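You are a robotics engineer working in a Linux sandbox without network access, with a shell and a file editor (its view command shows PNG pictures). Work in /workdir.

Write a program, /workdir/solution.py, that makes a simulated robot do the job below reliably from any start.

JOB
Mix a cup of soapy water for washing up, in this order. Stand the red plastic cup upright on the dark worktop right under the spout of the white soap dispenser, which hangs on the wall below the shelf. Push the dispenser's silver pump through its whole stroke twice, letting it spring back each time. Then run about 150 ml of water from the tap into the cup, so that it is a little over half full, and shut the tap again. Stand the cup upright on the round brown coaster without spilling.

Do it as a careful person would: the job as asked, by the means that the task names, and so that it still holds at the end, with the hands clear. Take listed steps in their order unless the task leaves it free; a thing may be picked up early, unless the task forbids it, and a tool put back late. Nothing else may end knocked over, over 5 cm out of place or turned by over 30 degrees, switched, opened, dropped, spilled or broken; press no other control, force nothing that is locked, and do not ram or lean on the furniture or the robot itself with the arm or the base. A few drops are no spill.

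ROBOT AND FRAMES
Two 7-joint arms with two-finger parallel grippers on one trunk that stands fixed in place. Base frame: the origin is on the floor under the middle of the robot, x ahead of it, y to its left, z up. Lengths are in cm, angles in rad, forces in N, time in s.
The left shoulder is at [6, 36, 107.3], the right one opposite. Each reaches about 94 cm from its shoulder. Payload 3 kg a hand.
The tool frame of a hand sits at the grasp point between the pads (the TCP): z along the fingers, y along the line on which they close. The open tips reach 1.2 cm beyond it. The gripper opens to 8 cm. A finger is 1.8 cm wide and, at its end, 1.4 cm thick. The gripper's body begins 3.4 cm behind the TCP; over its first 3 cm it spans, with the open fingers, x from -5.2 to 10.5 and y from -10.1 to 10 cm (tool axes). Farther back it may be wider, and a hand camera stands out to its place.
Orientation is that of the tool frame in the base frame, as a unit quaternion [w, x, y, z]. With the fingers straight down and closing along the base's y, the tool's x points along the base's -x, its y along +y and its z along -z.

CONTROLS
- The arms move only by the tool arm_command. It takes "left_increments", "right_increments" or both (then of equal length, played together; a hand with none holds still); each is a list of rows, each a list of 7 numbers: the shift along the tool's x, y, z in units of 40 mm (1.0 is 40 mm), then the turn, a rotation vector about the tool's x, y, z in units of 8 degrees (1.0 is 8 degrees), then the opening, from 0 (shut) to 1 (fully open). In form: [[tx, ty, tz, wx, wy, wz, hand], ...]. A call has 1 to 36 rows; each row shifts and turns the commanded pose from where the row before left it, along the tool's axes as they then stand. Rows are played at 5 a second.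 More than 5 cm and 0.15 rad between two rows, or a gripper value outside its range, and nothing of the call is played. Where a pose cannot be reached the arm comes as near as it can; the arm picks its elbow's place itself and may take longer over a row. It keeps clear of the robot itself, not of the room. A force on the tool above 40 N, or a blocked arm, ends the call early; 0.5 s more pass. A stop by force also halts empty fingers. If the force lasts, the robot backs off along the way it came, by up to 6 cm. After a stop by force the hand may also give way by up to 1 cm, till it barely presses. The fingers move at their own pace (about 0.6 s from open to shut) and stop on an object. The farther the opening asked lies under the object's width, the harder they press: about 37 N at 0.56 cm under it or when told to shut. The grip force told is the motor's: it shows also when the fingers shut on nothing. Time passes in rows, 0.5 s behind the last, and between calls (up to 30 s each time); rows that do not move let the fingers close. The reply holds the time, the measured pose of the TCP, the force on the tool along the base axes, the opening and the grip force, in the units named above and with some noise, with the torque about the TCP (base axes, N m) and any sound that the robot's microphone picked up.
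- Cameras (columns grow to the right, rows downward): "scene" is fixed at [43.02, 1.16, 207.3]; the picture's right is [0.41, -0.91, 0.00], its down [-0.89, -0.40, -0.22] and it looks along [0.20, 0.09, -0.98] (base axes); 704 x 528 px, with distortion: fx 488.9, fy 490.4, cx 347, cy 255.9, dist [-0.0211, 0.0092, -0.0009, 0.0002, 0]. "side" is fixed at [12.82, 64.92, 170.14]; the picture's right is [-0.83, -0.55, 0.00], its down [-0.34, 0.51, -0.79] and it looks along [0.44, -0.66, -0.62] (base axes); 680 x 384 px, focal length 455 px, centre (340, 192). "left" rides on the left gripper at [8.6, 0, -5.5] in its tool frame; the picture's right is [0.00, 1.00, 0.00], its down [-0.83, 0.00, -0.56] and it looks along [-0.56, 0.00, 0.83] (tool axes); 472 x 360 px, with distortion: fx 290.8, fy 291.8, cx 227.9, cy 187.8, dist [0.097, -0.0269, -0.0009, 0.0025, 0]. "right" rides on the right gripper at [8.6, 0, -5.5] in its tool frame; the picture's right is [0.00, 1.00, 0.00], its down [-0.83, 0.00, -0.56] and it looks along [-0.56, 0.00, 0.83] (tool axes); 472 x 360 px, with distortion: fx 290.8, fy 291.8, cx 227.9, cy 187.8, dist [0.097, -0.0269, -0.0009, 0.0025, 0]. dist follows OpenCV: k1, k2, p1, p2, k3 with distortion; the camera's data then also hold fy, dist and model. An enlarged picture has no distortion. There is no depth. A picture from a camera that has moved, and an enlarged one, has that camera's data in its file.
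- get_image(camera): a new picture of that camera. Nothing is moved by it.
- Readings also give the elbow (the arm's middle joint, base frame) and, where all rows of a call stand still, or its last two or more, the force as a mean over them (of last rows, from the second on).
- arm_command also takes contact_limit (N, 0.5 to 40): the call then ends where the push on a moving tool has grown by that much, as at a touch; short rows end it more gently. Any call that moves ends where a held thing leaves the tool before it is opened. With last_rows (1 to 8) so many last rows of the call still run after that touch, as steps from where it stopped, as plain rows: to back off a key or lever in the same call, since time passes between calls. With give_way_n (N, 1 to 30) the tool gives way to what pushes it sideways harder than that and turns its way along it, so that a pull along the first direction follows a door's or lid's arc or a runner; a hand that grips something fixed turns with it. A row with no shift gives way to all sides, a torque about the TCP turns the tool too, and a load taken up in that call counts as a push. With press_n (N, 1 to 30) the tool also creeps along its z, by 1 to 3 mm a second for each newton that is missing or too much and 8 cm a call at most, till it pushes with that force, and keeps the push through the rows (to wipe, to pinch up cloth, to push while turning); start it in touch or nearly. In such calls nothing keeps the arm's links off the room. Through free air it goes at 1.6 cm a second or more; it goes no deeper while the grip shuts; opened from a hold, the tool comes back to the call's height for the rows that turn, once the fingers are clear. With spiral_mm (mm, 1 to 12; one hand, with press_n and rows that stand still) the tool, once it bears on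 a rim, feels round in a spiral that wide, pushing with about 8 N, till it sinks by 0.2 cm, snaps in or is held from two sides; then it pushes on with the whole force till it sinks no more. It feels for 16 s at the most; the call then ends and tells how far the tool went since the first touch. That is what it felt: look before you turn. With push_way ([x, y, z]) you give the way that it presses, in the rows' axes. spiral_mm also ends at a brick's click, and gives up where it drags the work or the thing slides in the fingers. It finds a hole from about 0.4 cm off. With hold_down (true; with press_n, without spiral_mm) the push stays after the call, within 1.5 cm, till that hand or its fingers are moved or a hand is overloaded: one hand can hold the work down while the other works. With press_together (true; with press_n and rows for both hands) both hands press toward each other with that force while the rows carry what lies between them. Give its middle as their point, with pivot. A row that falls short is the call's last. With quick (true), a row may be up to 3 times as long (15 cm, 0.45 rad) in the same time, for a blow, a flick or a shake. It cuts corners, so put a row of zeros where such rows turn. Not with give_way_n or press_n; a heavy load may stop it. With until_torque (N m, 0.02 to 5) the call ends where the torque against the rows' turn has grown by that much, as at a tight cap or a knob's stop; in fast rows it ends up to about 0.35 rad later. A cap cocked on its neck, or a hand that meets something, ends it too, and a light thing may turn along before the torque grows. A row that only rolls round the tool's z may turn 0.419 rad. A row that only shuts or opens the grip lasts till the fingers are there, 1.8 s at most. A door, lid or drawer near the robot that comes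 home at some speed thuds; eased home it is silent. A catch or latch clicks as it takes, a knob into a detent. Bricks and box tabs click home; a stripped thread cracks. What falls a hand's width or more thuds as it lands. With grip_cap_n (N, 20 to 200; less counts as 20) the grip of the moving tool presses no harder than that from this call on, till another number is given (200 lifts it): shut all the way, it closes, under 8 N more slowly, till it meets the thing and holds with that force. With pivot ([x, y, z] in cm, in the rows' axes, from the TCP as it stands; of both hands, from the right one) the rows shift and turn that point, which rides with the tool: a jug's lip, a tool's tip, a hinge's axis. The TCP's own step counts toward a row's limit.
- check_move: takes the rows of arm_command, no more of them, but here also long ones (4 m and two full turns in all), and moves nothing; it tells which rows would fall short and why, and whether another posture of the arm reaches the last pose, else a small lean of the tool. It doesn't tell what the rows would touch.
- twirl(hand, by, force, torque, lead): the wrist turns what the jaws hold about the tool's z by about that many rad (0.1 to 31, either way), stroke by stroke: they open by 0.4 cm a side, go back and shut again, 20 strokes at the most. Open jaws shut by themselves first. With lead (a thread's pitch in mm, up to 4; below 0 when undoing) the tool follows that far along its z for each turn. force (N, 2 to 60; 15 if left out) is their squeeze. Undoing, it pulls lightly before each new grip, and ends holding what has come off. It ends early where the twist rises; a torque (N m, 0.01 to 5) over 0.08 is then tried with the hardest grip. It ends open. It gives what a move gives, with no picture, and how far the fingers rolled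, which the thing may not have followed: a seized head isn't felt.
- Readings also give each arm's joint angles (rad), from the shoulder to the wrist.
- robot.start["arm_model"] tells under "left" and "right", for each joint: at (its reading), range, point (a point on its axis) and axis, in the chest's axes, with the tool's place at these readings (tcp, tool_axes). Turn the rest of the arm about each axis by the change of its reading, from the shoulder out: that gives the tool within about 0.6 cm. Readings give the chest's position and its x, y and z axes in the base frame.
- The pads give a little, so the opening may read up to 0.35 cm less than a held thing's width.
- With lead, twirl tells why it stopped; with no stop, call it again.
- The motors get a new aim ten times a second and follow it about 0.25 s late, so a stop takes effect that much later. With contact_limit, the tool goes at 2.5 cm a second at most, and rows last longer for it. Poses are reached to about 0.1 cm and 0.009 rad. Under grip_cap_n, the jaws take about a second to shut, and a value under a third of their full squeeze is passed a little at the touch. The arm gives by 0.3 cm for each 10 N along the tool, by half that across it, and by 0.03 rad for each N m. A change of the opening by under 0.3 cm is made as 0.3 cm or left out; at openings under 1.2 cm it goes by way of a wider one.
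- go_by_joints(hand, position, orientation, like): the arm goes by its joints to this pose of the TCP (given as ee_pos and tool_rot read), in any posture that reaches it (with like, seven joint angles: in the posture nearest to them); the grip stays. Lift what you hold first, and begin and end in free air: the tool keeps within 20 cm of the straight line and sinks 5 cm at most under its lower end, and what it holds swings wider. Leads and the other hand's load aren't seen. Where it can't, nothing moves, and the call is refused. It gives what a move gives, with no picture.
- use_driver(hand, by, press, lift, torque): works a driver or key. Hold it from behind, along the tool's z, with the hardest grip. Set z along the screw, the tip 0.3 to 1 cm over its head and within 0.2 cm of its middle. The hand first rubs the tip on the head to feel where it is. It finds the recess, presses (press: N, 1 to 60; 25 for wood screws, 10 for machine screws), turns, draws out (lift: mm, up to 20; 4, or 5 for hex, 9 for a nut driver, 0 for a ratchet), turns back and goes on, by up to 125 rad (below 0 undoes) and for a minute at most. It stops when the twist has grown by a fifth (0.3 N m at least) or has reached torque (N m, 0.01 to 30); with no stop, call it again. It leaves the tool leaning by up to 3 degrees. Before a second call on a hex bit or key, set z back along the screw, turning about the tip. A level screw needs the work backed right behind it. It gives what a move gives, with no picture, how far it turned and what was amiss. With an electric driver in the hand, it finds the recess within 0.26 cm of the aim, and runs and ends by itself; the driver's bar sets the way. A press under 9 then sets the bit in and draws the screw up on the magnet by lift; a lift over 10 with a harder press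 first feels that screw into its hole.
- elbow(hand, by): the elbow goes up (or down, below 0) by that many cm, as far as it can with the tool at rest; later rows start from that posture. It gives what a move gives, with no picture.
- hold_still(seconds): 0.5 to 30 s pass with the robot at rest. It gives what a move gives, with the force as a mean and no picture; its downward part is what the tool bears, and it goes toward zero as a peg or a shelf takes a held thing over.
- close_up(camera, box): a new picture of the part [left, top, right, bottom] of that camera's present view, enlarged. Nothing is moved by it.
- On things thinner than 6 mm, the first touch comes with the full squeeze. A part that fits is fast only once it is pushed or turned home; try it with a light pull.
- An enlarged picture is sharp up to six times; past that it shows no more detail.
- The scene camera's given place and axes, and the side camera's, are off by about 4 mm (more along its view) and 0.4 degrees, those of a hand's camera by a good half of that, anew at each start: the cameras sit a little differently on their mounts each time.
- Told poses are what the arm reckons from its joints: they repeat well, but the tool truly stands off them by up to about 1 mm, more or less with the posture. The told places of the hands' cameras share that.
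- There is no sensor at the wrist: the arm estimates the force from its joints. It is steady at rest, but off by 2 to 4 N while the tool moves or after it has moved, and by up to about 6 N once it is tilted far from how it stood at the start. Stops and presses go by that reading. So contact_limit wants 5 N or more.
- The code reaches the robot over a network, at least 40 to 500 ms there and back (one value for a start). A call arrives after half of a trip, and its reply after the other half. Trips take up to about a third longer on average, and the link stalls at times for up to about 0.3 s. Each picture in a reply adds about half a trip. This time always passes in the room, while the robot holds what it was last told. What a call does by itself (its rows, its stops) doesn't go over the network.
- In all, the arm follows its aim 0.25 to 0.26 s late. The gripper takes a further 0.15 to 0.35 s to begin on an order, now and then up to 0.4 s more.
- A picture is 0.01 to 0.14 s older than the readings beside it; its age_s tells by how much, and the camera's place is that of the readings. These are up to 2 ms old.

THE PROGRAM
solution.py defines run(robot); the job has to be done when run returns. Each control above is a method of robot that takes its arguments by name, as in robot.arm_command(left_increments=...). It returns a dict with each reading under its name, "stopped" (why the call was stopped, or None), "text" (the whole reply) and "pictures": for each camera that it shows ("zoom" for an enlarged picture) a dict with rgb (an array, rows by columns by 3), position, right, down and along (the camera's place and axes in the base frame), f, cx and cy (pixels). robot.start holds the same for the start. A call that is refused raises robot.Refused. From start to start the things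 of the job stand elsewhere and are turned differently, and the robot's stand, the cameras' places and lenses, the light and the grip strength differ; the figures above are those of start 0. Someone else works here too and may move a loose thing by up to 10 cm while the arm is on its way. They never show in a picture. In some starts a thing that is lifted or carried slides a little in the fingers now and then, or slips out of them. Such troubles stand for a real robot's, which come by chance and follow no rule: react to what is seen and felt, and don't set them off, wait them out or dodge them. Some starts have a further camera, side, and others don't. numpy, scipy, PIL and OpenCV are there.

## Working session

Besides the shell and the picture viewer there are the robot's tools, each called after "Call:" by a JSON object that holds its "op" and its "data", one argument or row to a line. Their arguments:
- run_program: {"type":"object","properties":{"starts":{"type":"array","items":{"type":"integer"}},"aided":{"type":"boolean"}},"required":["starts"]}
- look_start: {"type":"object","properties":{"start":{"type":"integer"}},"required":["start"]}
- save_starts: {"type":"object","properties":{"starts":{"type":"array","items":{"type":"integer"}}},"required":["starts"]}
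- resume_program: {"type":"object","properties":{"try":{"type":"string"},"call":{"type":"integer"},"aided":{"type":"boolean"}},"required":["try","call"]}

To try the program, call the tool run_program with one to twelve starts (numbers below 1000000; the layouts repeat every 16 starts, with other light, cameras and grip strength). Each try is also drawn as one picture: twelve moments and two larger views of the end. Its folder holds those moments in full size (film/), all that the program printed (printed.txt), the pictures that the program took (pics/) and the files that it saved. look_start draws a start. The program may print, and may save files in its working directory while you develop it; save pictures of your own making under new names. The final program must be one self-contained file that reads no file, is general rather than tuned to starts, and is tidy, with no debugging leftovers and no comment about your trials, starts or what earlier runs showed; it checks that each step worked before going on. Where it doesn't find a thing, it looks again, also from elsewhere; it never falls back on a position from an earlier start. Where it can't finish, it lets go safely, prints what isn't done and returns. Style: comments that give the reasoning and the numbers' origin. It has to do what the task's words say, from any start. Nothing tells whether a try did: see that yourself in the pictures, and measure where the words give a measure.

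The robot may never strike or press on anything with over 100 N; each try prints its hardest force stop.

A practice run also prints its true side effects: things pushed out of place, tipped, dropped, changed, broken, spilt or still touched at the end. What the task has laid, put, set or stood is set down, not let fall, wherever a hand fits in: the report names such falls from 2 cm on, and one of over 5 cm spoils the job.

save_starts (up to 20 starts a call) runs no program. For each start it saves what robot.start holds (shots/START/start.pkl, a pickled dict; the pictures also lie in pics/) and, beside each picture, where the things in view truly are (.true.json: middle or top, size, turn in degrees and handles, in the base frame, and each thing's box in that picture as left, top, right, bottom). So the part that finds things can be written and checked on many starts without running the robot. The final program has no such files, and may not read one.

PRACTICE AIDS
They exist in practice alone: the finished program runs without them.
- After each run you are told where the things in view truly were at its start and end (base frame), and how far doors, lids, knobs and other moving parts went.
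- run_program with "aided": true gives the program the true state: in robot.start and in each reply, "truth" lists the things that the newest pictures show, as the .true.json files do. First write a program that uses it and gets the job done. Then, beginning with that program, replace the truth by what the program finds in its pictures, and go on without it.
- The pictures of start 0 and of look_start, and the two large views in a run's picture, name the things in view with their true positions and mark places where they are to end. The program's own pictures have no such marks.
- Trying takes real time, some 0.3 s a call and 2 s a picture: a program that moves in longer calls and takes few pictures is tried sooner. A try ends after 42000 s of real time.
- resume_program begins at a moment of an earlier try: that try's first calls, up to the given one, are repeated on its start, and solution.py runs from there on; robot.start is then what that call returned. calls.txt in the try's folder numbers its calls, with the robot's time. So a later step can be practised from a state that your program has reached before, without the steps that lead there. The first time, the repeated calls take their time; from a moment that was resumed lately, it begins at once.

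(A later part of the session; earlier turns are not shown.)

Call:
{"op": "run_program", "data": {
  "starts": [1,2,4,7,11,12,13,14,15,16,19,21],
  "aided": true
}}

```text
start 1: the program ran to its end; ended at 310 s after 183 calls; force stops 0; side effects: none; picture: runs/011_start1/film.png
truly, at the start (base frame, cm): plastic cup middle [54.9, 15.2, 96.0], turned 77.0 degrees; spot under the soap dispenser top [78.0, 16.0, 91.0], turned -90.0 degrees; dish soap pump middle [79.4, 16.0, 121.9], slid to -0.0 (shut 0.0, open 1.1); coaster middle [69.9, 12.1, 91.3], turned -110.0 degrees; tap spout middle [75.0, -22.0, 118.2], turned to 0.0 degrees (shut 0.0, open 60.0); tumbler middle [77.6, 14.0, 161.6], turned -90.0 degrees; tumbler middle [77.6, 5.0, 161.6], turned -90.0 degrees
truly, at the end (base frame, cm): plastic cup middle [70.0, 12.2, 96.6], turned 78.0 degrees; spot under the soap dispenser top [78.0, 16.0, 91.0], turned -90.0 degrees; dish soap pump middle [79.4, 16.0, 121.9], slid to -0.0 (shut 0.0, open 1.1); coaster middle [69.9, 12.1, 91.3], turned -110.0 degrees; tap spout middle [75.0, -22.0, 118.2], turned to 0.0 degrees (shut 0.0, open 60.0); tumbler middle [77.6, 14.0, 161.6], turned -90.0 degrees; tumbler middle [77.6, 5.0, 161.6], turned -90.0 degrees; tap lever middle [82.8, -28.0, 98.2], turned to 0.0 degrees (shut 0.0, open 40.0); ice tub lid middle [57.0, -80.0, 94.3], turned -90.0 degrees; sponge middle [39.8, 28.0, 92.6]
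truly, parts that move: dish soap pump slides from 0 (shut) to 11 (open) mm: -0 at the start, -0 to 11 on the way, -0 at the end; tap spout turns from 0 (shut) to 60 (open) degrees: 0 at the start, 0 to 0 on the way, 0 at the end; tap lever turns from 0 (shut) to 40 (open) degrees: 0 at the start, 0 to 4.1 on the way, 0 at the end
The cup of soapy water stands on the coaster.

start 2: the program ran to its end; ended at 295 s after 191 calls; force stops 0; side effects: none; picture: runs/011_start2/film.png
truly, at the start (base frame, cm): plastic cup middle [46.4, 14.6, 96.0], turned 42.0 degrees; spot under the soap dispenser top [73.0, 21.0, 91.0], turned -90.0 degrees; dish soap pump middle [74.4, 21.0, 121.9], slid to -0.0 (shut 0.0, open 1.1); coaster middle [66.3, 17.3, 91.3], turned -59.0 degrees; tumbler middle [72.6, 19.0, 161.6], turned -90.0 degrees; tumbler middle [72.6, 28.0, 161.6], turned -90.0 degrees; tumbler middle [72.6, 10.0, 161.6], turned -90.0 degrees; kitchen timer middle [70.6, 38.0, 158.7], turned -90.0 degrees; dial middle [70.6, 38.0, 161.8], turned to 0.0 degrees (shut 0.0, open 355.0)
truly, at the end (base frame, cm): plastic cup middle [66.2, 17.3, 96.6], turned 37.0 degrees; spot under the soap dispenser top [73.0, 21.0, 91.0], turned -90.0 degrees; dish soap pump middle [74.4, 21.0, 121.9], slid to -0.0 (shut 0.0, open 1.1); coaster middle [66.1, 17.2, 91.3], turned -59.0 degrees; tap spout middle [70.0, -17.0, 118.2], turned to -0.0 degrees (shut 0.0, open 60.0); tumbler middle [72.6, 19.0, 161.6], turned -90.0 degrees; tumbler middle [72.6, 28.0, 161.6], turned -90.0 degrees; tumbler middle [72.6, 10.0, 161.6], turned -90.0 degrees; tap lever middle [77.8, -23.0, 98.2], turned to 0.0 degrees (shut 0.0, open 40.0); kitchen timer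 middle [70.6, 38.0, 158.7], turned -90.0 degrees; sponge middle [45.1, 33.0, 92.6]; dial middle [70.6, 38.0, 161.8], turned to 0.0 degrees (shut 0.0, open 355.0); ice tub lid middle [52.0, -75.0, 94.3], turned -90.0 degrees
truly, parts that move: dish soap pump slides from 0 (shut) to 11 (open) mm: -0 at the start, -0 to 11 on the way, -0 at the end; dial turns from 0 (shut) to 355 (open) degrees: 0 at the start, 0 to 0 on the way, 0 at the end; tap spout turns from 0 (shut) to 60 (open) degrees: 0 at the start, 0 to 0 on the way, -0 at the end; tap lever turns from 0 (shut) to 40 (open) degrees: 0 at the start, 0 to 4.8 on the way, 0 at the end
The cup of soapy water stands on the coaster.

start 4: the program ran to its end; ended at 306 s after 185 calls; force stops 0; side effects: none; picture: runs/011_start4/film.png
truly, at the start (base frame, cm): plastic cup middle [40.7, 27.6, 96.0], turned 3.0 degrees; spot under the soap dispenser top [73.0, 26.0, 91.0], turned -90.0 degrees; dish soap pump middle [74.4, 26.0, 121.9], slid to -0.0 (shut 0.0, open 1.1); coaster middle [52.6, 19.0, 91.5], turned -5.0 degrees; tumbler middle [72.6, 24.0, 161.6], turned -90.0 degrees; tumbler middle [72.6, 33.0, 161.6], turned -90.0 degrees; tumbler middle [72.6, 15.0, 161.6], turned -90.0 degrees; tap spout middle [70.0, -12.0, 118.2], turned to 0.0 degrees (shut 0.0, open 60.0)
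truly, at the end (base frame, cm): plastic cup middle [52.8, 18.8, 96.8], turned -16.0 degrees; spot under the soap dispenser top [73.0, 26.0, 91.0], turned -90.0 degrees; dish soap pump middle [74.4, 26.0, 121.9], slid to -0.0 (shut 0.0, open 1.1); coaster middle [52.9, 18.6, 91.5], turned -9.0 degrees; tap spout middle [70.0, -12.0, 118.2], turned to -0.0 degrees (shut 0.0, open 60.0); tumbler middle [72.6, 24.0, 161.6], turned -90.0 degrees; tumbler middle [72.6, 33.0, 161.6], turned -90.0 degrees; tumbler middle [72.6, 15.0, 161.6], turned -90.0 degrees; tap lever middle [77.8, -18.0, 98.2], turned to 0.0 degrees (shut 0.0, open 40.0); sponge middle [44.0, 38.0, 92.6]
truly, parts that move: dish soap pump slides from 0 (shut) to 11 (open) mm: -0 at the start, -0 to 11 on the way, -0 at the end; tap spout turns from 0 (shut) to 60 (open) degrees: 0 at the start, 0 to 0 on the way, -0 at the end; tap lever turns from 0 (shut) to 40 (open) degrees: 0 at the start, 0 to 4.4 on the way, 0 at the end
The cup of soapy water stands on the coaster.

start 7: the program ran to its end; ended at 257 s after 193 calls; force stops 0; side effects: none; picture: runs/011_start7/film.png
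truly, at the start (base frame, cm): plastic cup middle [33.7, 18.2, 96.0], turned -110.0 degrees; spot under the soap dispenser top [78.0, 21.0, 91.0], turned -90.0 degrees; dish soap pump middle [79.4, 21.0, 121.9], slid to -0.0 (shut 0.0, open 1.1); coaster middle [51.2, 22.6, 91.3], turned -109.0 degrees; tap spout middle [75.0, -17.0, 118.2], turned to 0.0 degrees (shut 0.0, open 60.0); kitchen timer middle [75.6, 38.0, 158.7], turned -90.0 degrees; tumbler middle [77.6, 28.0, 161.6], turned -90.0 degrees; dial middle [75.6, 38.0, 161.8], turned to 0.0 degrees (shut 0.0, open 355.0); tumbler middle [77.6, 19.0, 161.6], turned -90.0 degrees; tumbler middle [77.6, 10.0, 161.6], turned -90.0 degrees
truly, at the end (base frame, cm): plastic cup middle [51.0, 22.3, 96.6], turned -110.0 degrees; spot under the soap dispenser top [78.0, 21.0, 91.0], turned -90.0 degrees; dish soap pump middle [79.4, 21.0, 121.9], slid to -0.0 (shut 0.0, open 1.1); coaster middle [51.2, 22.6, 91.3], turned -109.0 degrees; tap spout middle [75.0, -17.0, 118.2], turned to -0.0 degrees (shut 0.0, open 60.0); tumbler middle [77.6, 19.0, 161.6], turned -90.0 degrees; tumbler middle [77.6, 28.0, 161.6], turned -90.0 degrees; tumbler middle [77.6, 10.0, 161.6], turned -90.0 degrees; tap lever middle [82.8, -23.0, 98.2], turned to 0.0 degrees (shut 0.0, open 40.0); kitchen timer middle [75.6, 38.0, 158.7], turned -90.0 degrees; dial middle [75.6, 38.0, 161.8], turned to 0.0 degrees (shut 0.0, open 355.0); ice tub lid middle [57.0, -75.0, 94.3], turned -90.0 degrees; sponge middle [39.1, 33.0, 92.6]
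truly, parts that move: dish soap pump slides from 0 (shut) to 11 (open) mm: -0 at the start, -0 to 11 on the way, -0 at the end; tap spout turns from 0 (shut) to 60 (open) degrees: 0 at the start, 0 to 0 on the way, -0 at the end; dial turns from 0 (shut) to 355 (open) degrees: 0 at the start, 0 to 0 on the way, 0 at the end; tap lever turns from 0 (shut) to 40 (open) degrees: 0 at the start, 0 to 4.3 on the way, 0 at the end; top sink unit drawer slides from 0 (shut) to 475 (open) mm: 0 at the start, 0 to 0 on the way, 0 at the end
The cup of soapy water stands on the coaster.

start 11: the program ran to its end; ended at 278 s after 206 calls; force stops 0; side effects: none; picture: runs/011_start11/film.png
truly, at the start (base frame, cm): plastic cup middle [34.6, 14.5, 96.0], turned -113.0 degrees; spot under the soap dispenser top [73.0, 16.0, 91.0], turned -90.0 degrees; dish soap pump middle [74.4, 16.0, 121.9], slid to -0.0 (shut 0.0, open 1.1); coaster middle [53.0, 16.0, 91.3], turned -148.0 degrees; tumbler middle [72.6, 23.0, 161.6], turned -90.0 degrees; tumbler middle [72.6, 14.0, 161.6], turned -90.0 degrees; tumbler middle [72.6, 5.0, 161.6], turned -90.0 degrees
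truly, at the end (base frame, cm): plastic cup middle [52.9, 16.0, 96.6], turned -113.0 degrees; spot under the soap dispenser top [73.0, 16.0, 91.0], turned -90.0 degrees; dish soap pump middle [74.4, 16.0, 121.9], slid to -0.0 (shut 0.0, open 1.1); coaster middle [53.0, 16.0, 91.3], turned -148.0 degrees; tap spout middle [70.0, -22.0, 118.2], turned to 0.0 degrees (shut 0.0, open 60.0); tumbler middle [72.6, 14.0, 161.6], turned -90.0 degrees; tumbler middle [72.6, 23.0, 161.6], turned -90.0 degrees; tumbler middle [72.6, 5.0, 161.6], turned -90.0 degrees; tap lever middle [77.8, -28.0, 98.2], turned to 0.0 degrees (shut 0.0, open 40.0); sponge middle [37.5, 28.0, 92.6]
truly, parts that move: dish soap pump slides from 0 (shut) to 11 (open) mm: -0 at the start, -0 to 11 on the way, -0 at the end; tap spout turns from 0 (shut) to 60 (open) degrees: 0 at the start, 0 to 0 on the way, 0 at the end; tap lever turns from 0 (shut) to 40 (open) degrees: 0 at the start, 0 to 3.5 on the way, 0 at the end; top sink unit drawer slides from 0 (shut) to 475 (open) mm: 0 at the start, 0 to 0 on the way, 0 at the end
The cup of soapy water stands on the coaster.

start 12: the program ran to its end; ended at 255 s after 186 calls; force stops 0; side effects: none; picture: runs/011_start12/film.png
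truly, at the start (base frame, cm): plastic cup middle [44.4, 14.1, 96.0], turned 142.0 degrees; spot under the soap dispenser top [78.0, 21.0, 91.0], turned -90.0 degrees; dish soap pump middle [79.4, 21.0, 121.9], slid to -0.0 (shut 0.0, open 1.1); coaster middle [57.9, 19.7, 91.3], turned 94.0 degrees; tumbler middle [77.6, 19.0, 161.6], turned -90.0 degrees; tap spout middle [75.0, -17.0, 118.2], turned to 0.0 degrees (shut 0.0, open 60.0)
truly, at the end (base frame, cm): plastic cup middle [57.8, 19.7, 96.6], turned 142.0 degrees; spot under the soap dispenser top [78.0, 21.0, 91.0], turned -90.0 degrees; dish soap pump middle [79.4, 21.0, 121.9], slid to -0.0 (shut 0.0, open 1.1); coaster middle [57.9, 19.7, 91.3], turned 94.0 degrees; tap spout middle [75.0, -17.0, 118.2], turned to -0.0 degrees (shut 0.0, open 60.0); tumbler middle [77.6, 19.0, 161.6], turned -90.0 degrees; tumbler middle [77.6, 10.0, 161.6], turned -90.0 degrees; tap lever middle [82.8, -23.0, 98.2], turned to 0.0 degrees (shut 0.0, open 40.0); sponge middle [48.3, 33.0, 92.6]
truly, parts that move: dish soap pump slides from 0 (shut) to 11 (open) mm: -0 at the start, -0 to 11 on the way, -0 at the end; tap spout turns from 0 (shut) to 60 (open) degrees: 0 at the start, 0 to 0 on the way, -0 at the end; tap lever turns from 0 (shut) to 40 (open) degrees: 0 at the start, 0 to 4 on the way, 0 at the end
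The cup of soapy water stands on the coaster.

start 13: the program ran to its end; ended at 312 s after 198 calls; force stops 0; side effects: none; picture: runs/011_start13/film.png
truly, at the start (base frame, cm): plastic cup middle [27.0, 18.5, 96.0], turned 71.0 degrees; spot under the soap dispenser top [73.0, 26.0, 91.0], turned -90.0 degrees; dish soap pump middle [74.4, 26.0, 121.9], slid to -0.0 (shut 0.0, open 1.1); coaster middle [53.8, 31.6, 91.3], turned 171.0 degrees; tumbler middle [72.6, 33.0, 161.6], turned -90.0 degrees; tumbler middle [72.6, 24.0, 161.6], turned -90.0 degrees; tumbler middle [72.6, 15.0, 161.6], turned -90.0 degrees
truly, at the end (base frame, cm): plastic cup middle [53.9, 31.5, 96.6], turned 81.0 degrees; spot under the soap dispenser top [73.0, 26.0, 91.0], turned -90.0 degrees; dish soap pump middle [74.4, 26.0, 121.9], slid to -0.0 (shut 0.0, open 1.1); coaster middle [53.8, 31.6, 91.3], turned 171.0 degrees; tap spout middle [70.0, -12.0, 118.2], turned to 0.0 degrees (shut 0.0, open 60.0); tumbler middle [72.6, 24.0, 161.6], turned -90.0 degrees; tumbler middle [72.6, 33.0, 161.6], turned -90.0 degrees; tumbler middle [72.6, 15.0, 161.6], turned -90.0 degrees; tap lever middle [77.8, -18.0, 98.2], turned to 0.0 degrees (shut 0.0, open 40.0); sponge middle [33.1, 38.0, 92.6]
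truly, parts that move: dish soap pump slides from 0 (shut) to 11 (open) mm: -0 at the start, -0 to 11 on the way, -0 at the end; tap spout turns from 0 (shut) to 60 (open) degrees: 0 at the start, 0 to 0 on the way, 0 at the end; tap lever turns from 0 (shut) to 40 (open) degrees: 0 at the start, 0 to 4.5 on the way, 0 at the end
The cup of soapy water stands on the coaster.

start 14: the program ran to its end; ended at 266 s after 191 calls; force stops 0; side effects: none; picture: runs/011_start14/film.png
truly, at the start (base frame, cm): plastic cup middle [36.7, 17.8, 96.0], turned -34.0 degrees; spot under the soap dispenser top [73.0, 21.0, 91.0], turned -90.0 degrees; dish soap pump middle [74.4, 21.0, 121.9], slid to -0.0 (shut 0.0, open 1.1); coaster middle [53.5, 17.1, 91.3], turned -68.0 degrees; kitchen timer middle [70.6, 38.0, 158.7], turned -90.0 degrees; tumbler middle [72.6, 28.0, 161.6], turned -90.0 degrees; dial middle [70.6, 38.0, 161.8], turned to 0.0 degrees (shut 0.0, open 355.0); tumbler middle [72.6, 19.0, 161.6], turned -90.0 degrees; tumbler middle [72.6, 10.0, 161.6], turned -90.0 degrees
truly, at the end (base frame, cm): plastic cup middle [53.5, 17.1, 96.6], turned -44.0 degrees; spot under the soap dispenser top [73.0, 21.0, 91.0], turned -90.0 degrees; dish soap pump middle [74.4, 21.0, 121.9], slid to -0.0 (shut 0.0, open 1.1); coaster middle [53.5, 17.1, 91.3], turned -68.0 degrees; tap spout middle [70.0, -17.0, 118.2], turned to -0.0 degrees (shut 0.0, open 60.0); tumbler middle [72.6, 19.0, 161.6], turned -90.0 degrees; tumbler middle [72.6, 28.0, 161.6], turned -90.0 degrees; tumbler middle [72.6, 10.0, 161.6], turned -90.0 degrees; tap lever middle [77.8, -23.0, 98.2], turned to 0.0 degrees (shut 0.0, open 40.0); kitchen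 timer middle [70.6, 38.0, 158.7], turned -90.0 degrees; dial middle [70.6, 38.0, 161.8], turned to 0.0 degrees (shut 0.0, open 355.0); sponge middle [35.6, 33.0, 92.6]; ice tub lid middle [52.0, -75.0, 94.3], turned -90.0 degrees
truly, parts that move: dish soap pump slides from 0 (shut) to 11 (open) mm: -0 at the start, -0 to 11 on the way, -0 at the end; dial turns from 0 (shut) to 355 (open) degrees: 0 at the start, 0 to 0 on the way, 0 at the end; tap spout turns from 0 (shut) to 60 (open) degrees: 0 at the start, 0 to 0 on the way, -0 at the end; tap lever turns from 0 (shut) to 40 (open) degrees: 0 at the start, 0 to 4.1 on the way, 0 at the end
The cup of soapy water stands on the coaster.

start 15: the program ran to its end; ended at 304 s after 197 calls; force stops 0; side effects: none; picture: runs/011_start15/film.png
truly, at the start (base frame, cm): plastic cup middle [34.4, 20.5, 96.0], turned 4.0 degrees; spot under the soap dispenser top [73.0, 21.0, 91.0], turned -90.0 degrees; dish soap pump middle [74.4, 21.0, 121.9], slid to -0.0 (shut 0.0, open 1.1); coaster middle [48.5, 26.3, 91.3], turned -106.0 degrees; kitchen timer middle [70.6, 38.0, 158.7], turned -90.0 degrees; tumbler middle [72.6, 19.0, 161.6], turned -90.0 degrees; tumbler middle [72.6, 10.0, 161.6], turned -90.0 degrees
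truly, at the end (base frame, cm): plastic cup middle [48.4, 26.5, 96.6], turned 5.0 degrees; spot under the soap dispenser top [73.0, 21.0, 91.0], turned -90.0 degrees; dish soap pump middle [74.4, 21.0, 121.9], slid to -0.0 (shut 0.0, open 1.1); coaster middle [48.5, 26.3, 91.3], turned -106.0 degrees; tap spout middle [70.0, -17.0, 118.2], turned to -0.0 degrees (shut 0.0, open 60.0); tumbler middle [72.6, 19.0, 161.6], turned -90.0 degrees; tumbler middle [72.6, 10.0, 161.6], turned -90.0 degrees; tap lever middle [77.8, -23.0, 98.2], turned to 0.0 degrees (shut 0.0, open 40.0); kitchen timer middle [70.6, 38.0, 158.7], turned -90.0 degrees; sponge middle [36.9, 33.0, 92.6]; ice tub lid middle [52.0, -75.0, 94.3], turned -90.0 degrees
truly, parts that move: dish soap pump slides from 0 (shut) to 11 (open) mm: -0 at the start, -0 to 11 on the way, -0 at the end; tap spout turns from 0 (shut) to 60 (open) degrees: 0 at the start, 0 to 0 on the way, -0 at the end; tap lever turns from 0 (shut) to 40 (open) degrees: 0 at the start, 0 to 4.1 on the way, 0 at the end; top sink unit drawer slides from 0 (shut) to 475 (open) mm: 0 at the start, 0 to 0 on the way, 0 at the end
The cup of soapy water stands on the coaster.

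start 16: the program ran to its end; ended at 250 s after 189 calls; force stops 0; side effects: none; picture: runs/011_start16/film.png
truly, at the start (base frame, cm): plastic cup middle [44.4, 17.7, 96.0], turned 92.0 degrees; spot under the soap dispenser top [78.0, 21.0, 91.0], turned -90.0 degrees; dish soap pump middle [79.4, 21.0, 121.9], slid to -0.0 (shut 0.0, open 1.1); coaster middle [62.9, 25.2, 91.3], turned 157.0 degrees; tumbler middle [77.6, 28.0, 161.6], turned -90.0 degrees; tumbler middle [77.6, 19.0, 161.6], turned -90.0 degrees; tumbler middle [77.6, 10.0, 161.6], turned -90.0 degrees
truly, at the end (base frame, cm): plastic cup middle [63.0, 25.1, 96.6], turned 109.0 degrees; spot under the soap dispenser top [78.0, 21.0, 91.0], turned -90.0 degrees; dish soap pump middle [79.4, 21.0, 121.9], slid to -0.0 (shut 0.0, open 1.1); coaster middle [62.9, 25.2, 91.3], turned 157.0 degrees; tap spout middle [75.0, -17.0, 118.2], turned to -0.0 degrees (shut 0.0, open 60.0); tumbler middle [77.6, 19.0, 161.6], turned -90.0 degrees; tumbler middle [77.6, 28.0, 161.6], turned -90.0 degrees; tumbler middle [77.6, 10.0, 161.6], turned -90.0 degrees; tap lever middle [82.8, -23.0, 98.2], turned to 0.0 degrees (shut 0.0, open 40.0); sponge middle [51.6, 33.0, 92.6]; ice tub lid middle [57.0, -75.0, 94.3], turned -90.0 degrees
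truly, parts that move: dish soap pump slides from 0 (shut) to 11 (open) mm: -0 at the start, -0 to 11 on the way, -0 at the end; tap spout turns from 0 (shut) to 60 (open) degrees: 0 at the start, 0 to 0 on the way, -0 at the end; tap lever turns from 0 (shut) to 40 (open) degrees: 0 at the start, 0 to 3.9 on the way, 0 at the end
The cup of soapy water stands on the coaster.

start 19: the program ran to its end; ended at 291 s after 199 calls; force stops 0; side effects: none; picture: runs/011_start19/film.png
truly, at the start (base frame, cm): plastic cup middle [46.1, 10.5, 96.0], turned 65.0 degrees; spot under the soap dispenser top [73.0, 16.0, 91.0], turned -90.0 degrees; dish soap pump middle [74.4, 16.0, 121.9], slid to -0.0 (shut 0.0, open 1.1); coaster middle [72.8, 11.0, 91.3], turned -132.0 degrees; tumbler middle [72.6, 14.0, 161.6], turned -90.0 degrees; tumbler middle [72.6, 5.0, 161.6], turned -90.0 degrees; tap spout middle [70.0, -22.0, 118.2], turned to 0.0 degrees (shut 0.0, open 60.0)
truly, at the end (base frame, cm): plastic cup middle [76.4, 10.5, 96.6], turned 64.0 degrees; spot under the soap dispenser top [73.0, 16.0, 91.0], turned -90.0 degrees; dish soap pump middle [74.4, 16.0, 121.9], slid to -0.0 (shut 0.0, open 1.1); coaster middle [76.6, 10.3, 91.3], turned -132.0 degrees; tap spout middle [70.0, -22.0, 118.2], turned to 0.0 degrees (shut 0.0, open 60.0); tumbler middle [72.6, 14.0, 161.6], turned -90.0 degrees; tumbler middle [72.6, 5.0, 161.6], turned -90.0 degrees; tap lever middle [77.8, -28.0, 98.2], turned to 0.0 degrees (shut 0.0, open 40.0); sponge middle [40.0, 31.2, 92.6]
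truly, parts that move: dish soap pump slides from 0 (shut) to 11 (open) mm: -0 at the start, -0 to 11 on the way, -0 at the end; tap spout turns from 0 (shut) to 60 (open) degrees: 0 at the start, 0 to 0 on the way, 0 at the end; tap lever turns from 0 (shut) to 40 (open) degrees: 0 at the start, 0 to 4.6 on the way, 0 at the end
The cup of soapy water stands on the coaster.

start 21: the program ran to its end; ended at 261 s after 185 calls; force stops 0; side effects: none; picture: runs/011_start21/film.png
truly, at the start (base frame, cm): plastic cup middle [31.8, 29.2, 96.0], turned -141.0 degrees; spot under the soap dispenser top [73.0, 21.0, 91.0], turned -90.0 degrees; dish soap pump middle [74.4, 21.0, 121.9], slid to -0.0 (shut 0.0, open 1.1); coaster middle [37.0, 16.8, 91.3], turned -172.0 degrees; tumbler middle [72.6, 19.0, 161.6], turned -90.0 degrees; tumbler middle [72.6, 10.0, 161.6], turned -90.0 degrees
truly, at the end (base frame, cm): plastic cup middle [37.0, 16.9, 96.6], turned 166.0 degrees; spot under the soap dispenser top [73.0, 21.0, 91.0], turned -90.0 degrees; dish soap pump middle [74.4, 21.0, 121.9], slid to -0.0 (shut 0.0, open 1.1); coaster middle [37.0, 16.8, 91.3], turned -172.0 degrees; tap spout middle [70.0, -17.0, 118.2], turned to -0.0 degrees (shut 0.0, open 60.0); tumbler middle [72.6, 19.0, 161.6], turned -90.0 degrees; tumbler middle [72.6, 10.0, 161.6], turned -90.0 degrees; tap lever middle [77.8, -23.0, 98.2], turned to 0.0 degrees (shut 0.0, open 40.0); sponge middle [43.0, 33.0, 92.6]; ice tub lid middle [52.0, -75.0, 94.3], turned -90.0 degrees
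truly, parts that move: dish soap pump slides from 0 (shut) to 11 (open) mm: -0 at the start, -0 to 11 on the way, -0 at the end; tap spout turns from 0 (shut) to 60 (open) degrees: 0 at the start, 0 to 0 on the way, -0 at the end; tap lever turns from 0 (shut) to 40 (open) degrees: 0 at the start, 0 to 4.3 on the way, 0 at the end; top sink unit drawer slides from 0 (shut) to 475 (open) mm: 0 at the start, 0 to 0 on the way, 0 at the end
The cup of soapy water stands on the coaster.
```

```bash
cd /workdir && wc -l src/*.py && cat dev/build.sh && cat src/10_head.py src/20_vision.py
```

```text
   51 src/10_head.py
  352 src/20_vision.py
  128 src/30_arm.py
  543 src/40_job.py
 1074 total
cd /workdir
if [ "$1" = final ]; then cat src/[1-9]*.py | grep -v '#DEV' > solution.py; else cat src/[1-9]*.py dev/log.py > solution.py; fi
python3 -m py_compile solution.py && python3 -m pyflakes solution.py 2>/dev/null; wc -l solution.py
"""Mix a cup of soapy water: two strokes of soap, 150 ml from the tap, then onto the coaster.

The left hand carries the cup and works the pump; the right hand keeps watch and works the tap.
Everything is placed from the pictures. Lengths are in cm, forces in N, named angles in degrees.
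"""
import cv2
import numpy as np
from scipy.ndimage import gaussian_filter1d
from scipy.optimize import least_squares
from scipy.spatial.transform import Rotation

UP = np.array([0.0, 0.0, 1.0])

# Sizes of the things, measured in the cameras' pictures. Round things are (height, radius) rings.
WORKTOP = 91.0
CUP = ((0.0, 2.83), (10.0, 3.6))
CUP_WALL = 0.2
COASTER = ((0.0, 5.0), (0.6, 5.0))
TOUCHING = COASTER[0][1] + CUP[0][1]        # between their middles, side by side
SINK_DEPTH, SINK_WIDTH, SPONGE_HEIGHT = 50.8, 54.0, 3.2

# The kitchen frame has its origin under the tap, x toward the wall and y to the left. The fittings'
# places in it tell where to look for them; the hands go by what the cameras then find there.
SINK_BACK = 4.7                             # the tap stands on the sink's middle line, this far from its back
WALL_X, RACK_Y, LABEL_X = 6.4, 51.5, -2.0
LANE_Y = 37.0                               # middle of the strip of worktop between the sink and the rack
NOZZLE = ((-19.0, 0.0, 112.0), (-19.0, 0.0, 116.0), 1.2)       # chrome tubes: lower end, upper end, radius
LEVER = ((0.0, -6.25, 99.5), (0.0, -6.55, 106.0), 0.55)
HANDLE, LEVER_ARM = (0.0, -6.5, 104.8), 8.6                    # where the lever is held, and how far over its pivot
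BUTTON_FROM_LABEL, BUTTON_RADIUS, STROKE = (-2.0, 0.0, -6.7), 1.3, 1.1
SOAP_AHEAD = 0.8                            # the dispenser's spout ends this far before the pump's face

# The cup is held from the side near its rim, so that it hangs upright and its mouth stays open to
# the tap. At this pitch the hand's camera clears the worktop and the wrist clears both spouts.
PITCH, GRIP_HEIGHT, GRIP_AHEAD = 42.0, 8.1, 0.8
HOVER = 1.9                                 # the carried cup's foot over the worktop: clear of coaster and sink rim
ALOFT = 113.0                               # from this height of the TCP on, the hand passes over cup and rack
TAP_HEADING = -55.0                         # the left hand at the tap, leaving room for the right one

# Poses of the right hand (x, y, z, heading, pitch): in sight of tap and dispenser, and on its way to the lever.
WATCH, BESIDE_TAP = (-30, -22, 118, 44, 48), (-13, -20.5, 111, 40, 35)
LEVER_GAP = 3.2                             # opened wider, a finger would meet the tap's riser

WATER, ML_PER_NEWTON = 150.0, 1000 / 9.81
SHUTTING = 2.5                              # what still runs while the tap is being shut, in seconds of full flow


class NotDone(Exception):
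    """A step could not be carried out."""


# ---------------------------------------------------------------- geometry

def turn(axis, degrees):
    return Rotation.from_rotvec(np.radians(degrees) * np.asarray(axis, float)).as_matrix()


def level(heading):
    return turn(UP, heading)[:, 0]


def apart(a, b):
    """Distance between two points as seen from above."""
    return float(np.hypot(a[0] - b[0], a[1] - b[1]))


def level_grid(xs, ys, height):
    return np.stack(np.meshgrid(xs, ys, height, indexing="ij"), axis=-1)[:, :, 0]


def rings(foot, shape, axes=np.eye(3)):
    """Points on the rings of a round thing."""
    t = np.linspace(0, 2 * np.pi, 72, endpoint=False)
    return foot + np.vstack([np.column_stack([r * np.cos(t), r * np.sin(t), 0 * t + h]) for h, r in shape]) @ axes.T


class Kitchen:
    """The kitchen frame within the base frame; heights are the same in both."""

    def __init__(self, origin, yaw):
        self.origin, self.yaw, self.axes = np.array([origin[0], origin[1], 0.0]), yaw, turn(UP, yaw)

    def base(self, points):
        return self.origin + np.asarray(points, float) @ self.axes.T

    def local(self, points):
        return (np.asarray(points, float) - self.origin) @ self.axes


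class View:
    """A picture with its camera. shift corrects the camera's place, along the picture's axes."""

    def __init__(self, picture, shift=(0, 0, 0)):
        self.rgb = np.asarray(picture["rgb"], np.float32)
        self.grey = self.rgb.mean(axis=2)
        self.axes = np.array([picture["right"], picture["down"], picture["along"]], float)
        self.eye = np.asarray(picture["position"], float) + np.asarray(shift, float) @ self.axes
        self.focal = np.array([picture["f"], picture.get("fy", picture["f"])], float)
        self.centre = np.array([picture["cx"], picture["cy"]], float)
        self.dist = np.asarray(picture.get("dist", np.zeros(5)), float)
        self.size = np.array(self.grey.shape[::-1])

    def project(self, points):
        """Pixels of base-frame points. The lens formula only holds near the picture, so it is capped."""
        c = (np.asarray(points, float) - self.eye) @ self.axes.T
        x, y = (c[..., i] / np.maximum(c[..., 2], 0.5) for i in (0, 1))
        k1, k2, p1, p2, k3 = self.dist
        r2 = np.minimum(x * x + y * y, 1.5)
        gain = 1 + r2 * (k1 + r2 * (k2 + r2 * k3)) + 2 * np.clip(p1 * y + p2 * x, -0.01, 0.01)
        return np.stack([x * gain + p2 * r2, y * gain + p1 * r2], axis=-1) * self.focal + self.centre

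    def ray(self, pixel):
        seen = ((np.asarray(pixel, float) - self.centre) / self.focal).reshape(1, 1, 2)
        way = np.append(cv2.undistortPoints(seen, np.eye(3), self.dist), 1) @ self.axes
        return way / np.linalg.norm(way)

    def on_plane(self, pixel, point, normal):
        way = self.ray(pixel)
        return self.eye + way * ((point - self.eye) @ normal) / (way @ normal)

    def shows(self, pixels, margin=0):
        return np.all((pixels >= margin) & (pixels <= self.size - 1 - margin), axis=-1)

    def sample(self, image, points, outside=0.0):
        """The image's values at a two-dimensional array of base-frame points."""
        pixels = np.clip(self.project(points), -9, 9999).astype(np.float32)
        return cv2.remap(np.asarray(image, np.float32), pixels, None, cv2.INTER_LINEAR, borderValue=outside)

    def colours(self, blur):
        """Red, green and blue, freed of the camera's colour cast: the bright things here are white or steel."""
        rgb = cv2.GaussianBlur(self.rgb, (0, 0), blur) + 1
        pale = rgb[rgb.min(axis=2) > 0.72 * rgb.max(axis=2)]
        if len(pale) > 500:
            pale = pale[pale[:, 1] >= np.percentile(pale[:, 1], 80)]
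            rgb /= np.median(pale / pale[:, 1:2], axis=0)
        return rgb[..., 0], rgb[..., 1], rgb[..., 2]


# ---------------------------------------------------------------- finding things

def cleaned(mask, close, open_):
    mask = mask.astype(np.uint8)
    for operation, size in ((cv2.MORPH_CLOSE, close), (cv2.MORPH_OPEN, open_)):
        mask = cv2.morphologyEx(mask, operation, cv2.getStructuringElement(cv2.MORPH_ELLIPSE, (size, size)))
    return mask


def red_mask(view, close_by=False):
    """The cup, without its dim mirror image in the worktop. Close by, its wall pales toward the edges."""
    r, g, b = view.colours(1.0)
    hue, redness = r - g > 2.5 * (g - b), r - (g + b) / 2
    core = cleaned(hue & (r > 1.55 * g + 2) & (r > 1.45 * b), 5, 5)
    if not core.any():
        return core
    usual = np.median(redness[core > 0])
    if close_by:
        return cleaned(cv2.dilate(core, np.ones((25, 25), np.uint8)) & hue & (redness > 0.25 * usual), 5, 5)
    return cleaned(core & (redness > 0.45 * usual), 5, 5)


def cork_mask(view):
    r, g, b = view.colours(1.5)
    return cleaned((r > 1.62 * b + 3) & (g > 1.25 * b) & (r > 1.17 * g) & (r < 1.7 * g), 5, 5)


def green_mask(view):
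    r, g, b = view.colours(1.5)
    return cleaned((g > 1.3 * r + 3) & (g > 1.15 * b), 3, 5)


def outlines(mask, least_area):
    """Outlines of the mask's largest patches."""
    found = cv2.findContours(mask, cv2.RETR_EXTERNAL, cv2.CHAIN_APPROX_NONE)[0]
    found = sorted((c for c in found if cv2.contourArea(c) > least_area), key=cv2.contourArea, reverse=True)
    return [c[:, 0].astype(float) for c in found[:5]]


def silhouette(view, points):
    return cv2.convexHull(view.project(points).astype(np.float32))[:, 0].astype(float)


def beyond(polygon, pixels):
    """How far each pixel lies outside a convex polygon (below 0 inside)."""
    sides = np.roll(polygon, -1, axis=0) - polygon
    normals = np.column_stack([sides[:, 1], -sides[:, 0]]) / (np.linalg.norm(sides, axis=1)[:, None] + 1e-9)
    return (pixels @ normals.T - (polygon * normals).sum(axis=1)).max(axis=1)


def fit_outline(view, pixels, model, guess, prior=0.0):
    """Fit the silhouette of model(parameters) to outline pixels.

    Where something hides a part of the thing, the outline runs inside the silhouette; the robust
    loss passes over that. Returns the parameters, the share of the silhouette's round that the
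    outline follows, and the share of the outline that sticks out of it.
    """
    pixels = pixels[view.shows(pixels, 3)]
    if len(pixels) < 20:
        return guess, 0.0, 1.0
    stride = 1 + len(pixels) // 300
    some, fitted = pixels[::stride], np.array(guess, float)

    def misses(values):         # an outline pixel's centre lies half a pixel inside the edge
        return np.append(beyond(silhouette(view, model(values)), some) + 0.5, prior * (values - guess))

    def slopes(values):         # steps wide enough for the hull's single precision
        return np.column_stack([(misses(values + step) - misses(values - step)) / 0.02
                                for step in 0.01 * np.eye(len(values))])

    span = np.ptp(view.project(model(fitted)), axis=0).min()
    slack = float(np.clip(0.025 * span, 1.5, 4.0))
    for scale in (4 * slack, 0.6 * slack):
        fitted = least_squares(misses, fitted, slopes, loss="cauchy", f_scale=scale, xtol=1e-5, max_nfev=20).x
    polygon = silhouette(view, model(fitted))
    miss = beyond(polygon, pixels) + 0.5
    round_ = np.abs(np.roll(polygon, -1, axis=0) - polygon).max(axis=1).sum()
    return fitted, (np.abs(miss) < slack).sum() / round_, (miss > 2.5 * slack).mean()


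def find_standing(view, mask, shape, height, kitchen, least_share):
    """The foot of an upright round thing on the worktop beside the sink, or None."""
    patches = outlines(mask, 60)
    best, best_share = None, least_share
    for patch in patches:
        guess = view.on_plane(patch.mean(axis=0), (height + shape[-1][0] / 2) * UP, UP)
        if view.eye[2] < height + 2.5 * shape[-1][0]:
            # From low down the foot's near edge tells the range better than the middle does.
            edge = view.on_plane(patch[np.argmin(patch @ view.axes[:2, 2])], height * UP, UP)
            way = view.ray(patch.mean(axis=0)) * [1, 1, 0]
            guess = view.eye + way / np.linalg.norm(way) * (apart(edge, view.eye) + shape[0][1])
        x, y, _ = kitchen.local(guess)
        if not (-65 < x < 12 and SINK_WIDTH / 2 - 6 < y < 90) or (guess - view.eye) @ view.axes[2] < 0:
            continue

        def model(place):
            return rings(np.append(place, height), shape)

        # Something in front may cut the thing in two, so patches within its span are taken along.
        span = np.ptp(view.project(model(guess[:2])), axis=0).max()
        near = [p for p in patches if np.linalg.norm(p.mean(axis=0) - patch.mean(axis=0)) < span]
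        for pixels in [patch] + [np.vstack(near)] * (len(near) > 1):
            place, share, outside = fit_outline(view, pixels, model, guess[:2])
            if share > best_share and outside < 0.2:
                best, best_share = np.append(place, height), share
    return best


def find_cup(view, kitchen, height=WORKTOP):
    return find_standing(view, red_mask(view), CUP, height, kitchen, 0.5)


def find_coaster(view, kitchen):
    return find_standing(view, cork_mask(view), COASTER, WORKTOP, kitchen, 0.35)


def find_sink(views):
    """The kitchen frame, from the sink's bright rim on the dark worktop, or None."""
    cell = 0.25
    xs, ys = np.arange(5, 120, cell), np.arange(-85, 55, cell)
    grid = level_grid(xs, ys, WORKTOP + 0.2)
    bright = np.zeros(grid.shape[:2], np.float32)
    for view in views:
        shade = np.log(cv2.medianBlur(view.grey, 3) + 5)
        split = np.log(cv2.threshold(np.minimum(view.grey, np.percentile(view.grey, 75)).astype(np.uint8),
                                     0, 1, cv2.THRESH_OTSU)[0] + 5)
        bright += view.sample(np.clip((shade - split) / 0.25, -1, 1), grid) / len(views)
    steps = np.arange(-140, 141) * cell
    offsets = np.stack(np.meshgrid(steps, steps, indexing="ij"), axis=-1)
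    best, best_score = None, 0.25
    for yaw in np.arange(-15, 15.1, 0.5):
        out = (np.abs(offsets @ turn(UP, yaw)[:2, :2]) - [SINK_DEPTH / 2, SINK_WIDTH / 2]).max(axis=2)
        rim = (-out * np.exp(-(out / 0.9) ** 2)).astype(np.float32)    # bright within the edge, dark beyond
        _, score, _, (j, i) = cv2.minMaxLoc(cv2.matchTemplate(bright, rim / np.abs(rim).sum(), cv2.TM_CCORR))
        if score > best_score:
            middle = np.array([xs[i + 140], ys[j + 140], 0])
            best, best_score = Kitchen(middle + (SINK_DEPTH / 2 - SINK_BACK) * level(yaw), yaw), score
    return best


def camera_shift(view):
    """How far a hand's camera sits off its told place, from its open black pads before a light wall.

    On a true mount the pads' middles lie 4.5 cm to either side and 9.5 cm deep in the picture,
    3.81 cm under its axis, and each shows 3.7 cm2. Returns None if the dark patches do not fit that.
    """
    grey = cv2.GaussianBlur(view.grey, (0, 0), 1.2)
    slopes, areas = [], []
    for side in (-4.5, 4.5):
        u, v = view.project(view.eye + np.array([side, 3.81, 9.5]) @ view.axes).astype(int)
        window = grey[v - 70:v + 70, u - 68:u + 68]
        black, wall = np.percentile(window, [7, 60])
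        dark = cleaned(window < 0.7 * black + 0.3 * wall, 1, 11)       # under the shaded grey of the fingers
        _, _, stats, middles = cv2.connectedComponentsWithStats(dark)
        if len(stats) < 2:
            return None
        pad = 1 + np.argmax(stats[1:, cv2.CC_STAT_AREA])
        way = view.axes @ view.ray(middles[pad] + [u - 68, v - 70])
        slopes.append(way / way[2])
        areas.append(stats[pad, cv2.CC_STAT_AREA])
    depth = 9.0 / (slopes[1][0] - slopes[0][0])
    if np.abs(np.array(areas) * depth ** 2 / view.focal.prod() / 3.7 - 1).max() > 0.13:
        return None
    return np.array([0, 3.81, 9.5]) - depth * np.mean(slopes, axis=0)


def crossing(sightings):
    """The point nearest to the lines of sight (eye, point), and by how much they miss it."""
    across = [np.eye(3) - np.outer(p - eye, p - eye) / np.sum((p - eye) ** 2) for eye, p in sightings]
    point = np.linalg.solve(sum(across), sum(a @ eye for a, (eye, _) in zip(across, sightings)))
    return point, max(np.linalg.norm(a @ (point - eye)) for a, (eye, _) in zip(across, sightings))


def find_tube(view, low, high, radius, reach):
    """How far a chrome tube lies beside the line low-high, as a vector across the view, or None.

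    Chrome has no colour of its own, but it is streaked lengthwise while the tiles behind it are plain.
    """
    cell = 0.04
    side = np.cross(UP, low - view.eye)
    side /= np.linalg.norm(side)
    offsets = np.arange(-1, 1, cell / (reach + radius + 1)) * (reach + radius + 1)
    points = np.linspace(low, high, 60)[:, None] + offsets[:, None] * side
    shade = cv2.GaussianBlur(np.log(view.sample(view.grey, points) + 10), (0, 0), sigmaX=1, sigmaY=3)
    streaks = np.tanh(np.abs(np.gradient(shade, cell, axis=1)) / 0.6).mean(axis=0)
    out = np.abs(offsets - offsets[:, None]) - radius
    within, beside = out < 0, (out > 0) & (out < 0.6)
    contrast = within @ streaks / within.sum(axis=1) - beside @ streaks / beside.sum(axis=1)
    contrast = np.where(np.abs(offsets) < reach, gaussian_filter1d(contrast, 1.5), 0)
    global LAST; LAST = contrast.max()  #DEV
    return offsets[np.argmax(contrast)] * side if contrast.max() > 0.15 else None


def find_label(view, kitchen):
    """The middle of the dispenser's green lettering, or None."""
    r, g, b = view.colours(1.0)
    pixels = np.argwhere(g - np.maximum(r, b) > 8)[:, ::-1]
    if len(pixels) < 60:
        return None
    return view.on_plane(np.median(pixels, axis=0), kitchen.base([LABEL_X, 0, 0]), kitchen.axes[:, 0])


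def find_button(view, kitchen, near):
    """The middle of the pump's round face within 2 cm of near, on the same upright plane, or None."""
    cell = 0.05
    steps = np.arange(-1, 1, cell / (2 + BUTTON_RADIUS)) * (2 + BUTTON_RADIUS)
    points = near + steps[:, None, None] * UP + steps[:, None] * kitchen.axes[:, 1]
    shade = cv2.GaussianBlur(np.log(view.sample(view.grey, points) + 10), (0, 0), 1.5)
    slope_up, slope_side = np.gradient(shade, cell)
    # All round the true middle the shade steps across the rim, and hardly changes along it.
    score = np.zeros(shade.shape)
    for angle in np.linspace(0, 2 * np.pi, 48, endpoint=False):
        s, c = np.sin(angle), np.cos(angle)
        edge = np.tanh(2 * (np.abs(s * slope_up + c * slope_side) - np.abs(c * slope_up - s * slope_side)))
        score += np.roll(edge, (-round(s * BUTTON_RADIUS / cell), -round(c * BUTTON_RADIUS / cell)), (0, 1)) / 48
    score[np.hypot(steps, steps[:, None]) > 2] = 0
    global LAST; LAST = score.max()  #DEV
    return points[np.unravel_index(np.argmax(score), score.shape)] if score.max() > 0.35 else None


def held_cup(view, grip, frame):
    """How the cup sits in the fingers, or None: its shift in the given frame and its tilt between the pads."""
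    def model(values):
        axes = frame @ turn([0, values[3], 0], 10)              # tens of degrees move it about as much as cm do
        return rings(grip + frame @ values[:3] - GRIP_HEIGHT * axes[:, 2], CUP, axes)

    patches = outlines(red_mask(view, close_by=True), 10000)
    if not patches:
        return None
    values, share, _ = fit_outline(view, patches[0], model, np.zeros(4), prior=2.0)
    global LAST; LAST = share  #DEV
    return values * [1, 1, 1, 10] if share > 0.25 else None


def water_in_cup(view, foot):
    """The ml in the standing cup, from where its red far wall meets the grey surface, or None."""
    r, g, b = view.colours(0.8)
    heights = np.arange(0.2, 12, 0.05)
    radii = CUP[0][1] - CUP_WALL + (CUP[1][1] - CUP[0][1]) * heights / CUP[1][0]
    away = np.degrees(np.arctan2(*(foot - view.eye)[1::-1]))
    wall = np.array([foot + radii[:, None] * level(away + a) + heights[:, None] * UP for a in range(-30, 31, 5)])
    rise = gaussian_filter1d(view.sample(np.log(2 * r / (g + b)), wall).mean(axis=0), 3, order=1)
    # The far rim, where the red ends again, takes out an error in the cup's range.
    rim = heights[np.argmin(np.where(heights > 8.5, rise, 0))]
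    hidden = CUP[1][0] - 6.3 * (view.eye[2] - foot[2] - CUP[1][0]) / max(apart(view.eye, foot) - CUP[1][1], 1)
    rise = np.where((heights > hidden) & (heights < rim - 0.7), rise, 0)
    global LAST; LAST = rise.max(), heights[np.argmax(rise)], rim, hidden  #DEV
    if rise.max() < 0.012:
        return None
    return 0.05 * np.pi * np.sum(radii[heights < heights[np.argmax(rise)] + CUP[1][0] - rim] ** 2)


def coaster_past_cup(view, near):
    """The coaster within 11 cm of near, from the little that shows of it beside the held cup, or None."""
    cell, radius = 0.1, COASTER[1][1]
    steps = np.arange(-160, 161) * cell
    grid = level_grid(near[0] + steps, near[1] + steps, WORKTOP + 0.3)      # its outline shows half way up its edge
    clear = 1 - cv2.dilate(red_mask(view, close_by=True), np.ones((9, 9), np.uint8))
    votes = view.sample(clear * (2.0 * cork_mask(view) - 1), grid)      # for cork, against bare worktop
    disc = (np.hypot(steps[110:-110], steps[110:-110, None]) < radius).astype(np.float32)
    _, score, _, (j, i) = cv2.minMaxLoc(cv2.matchTemplate(votes, disc, cv2.TM_CCORR))
    global LAST; LAST = score * cell ** 2  #DEV
    return np.append(grid[i + 50, j + 50, :2], WORKTOP) if score * cell ** 2 > 2.0 else None
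```

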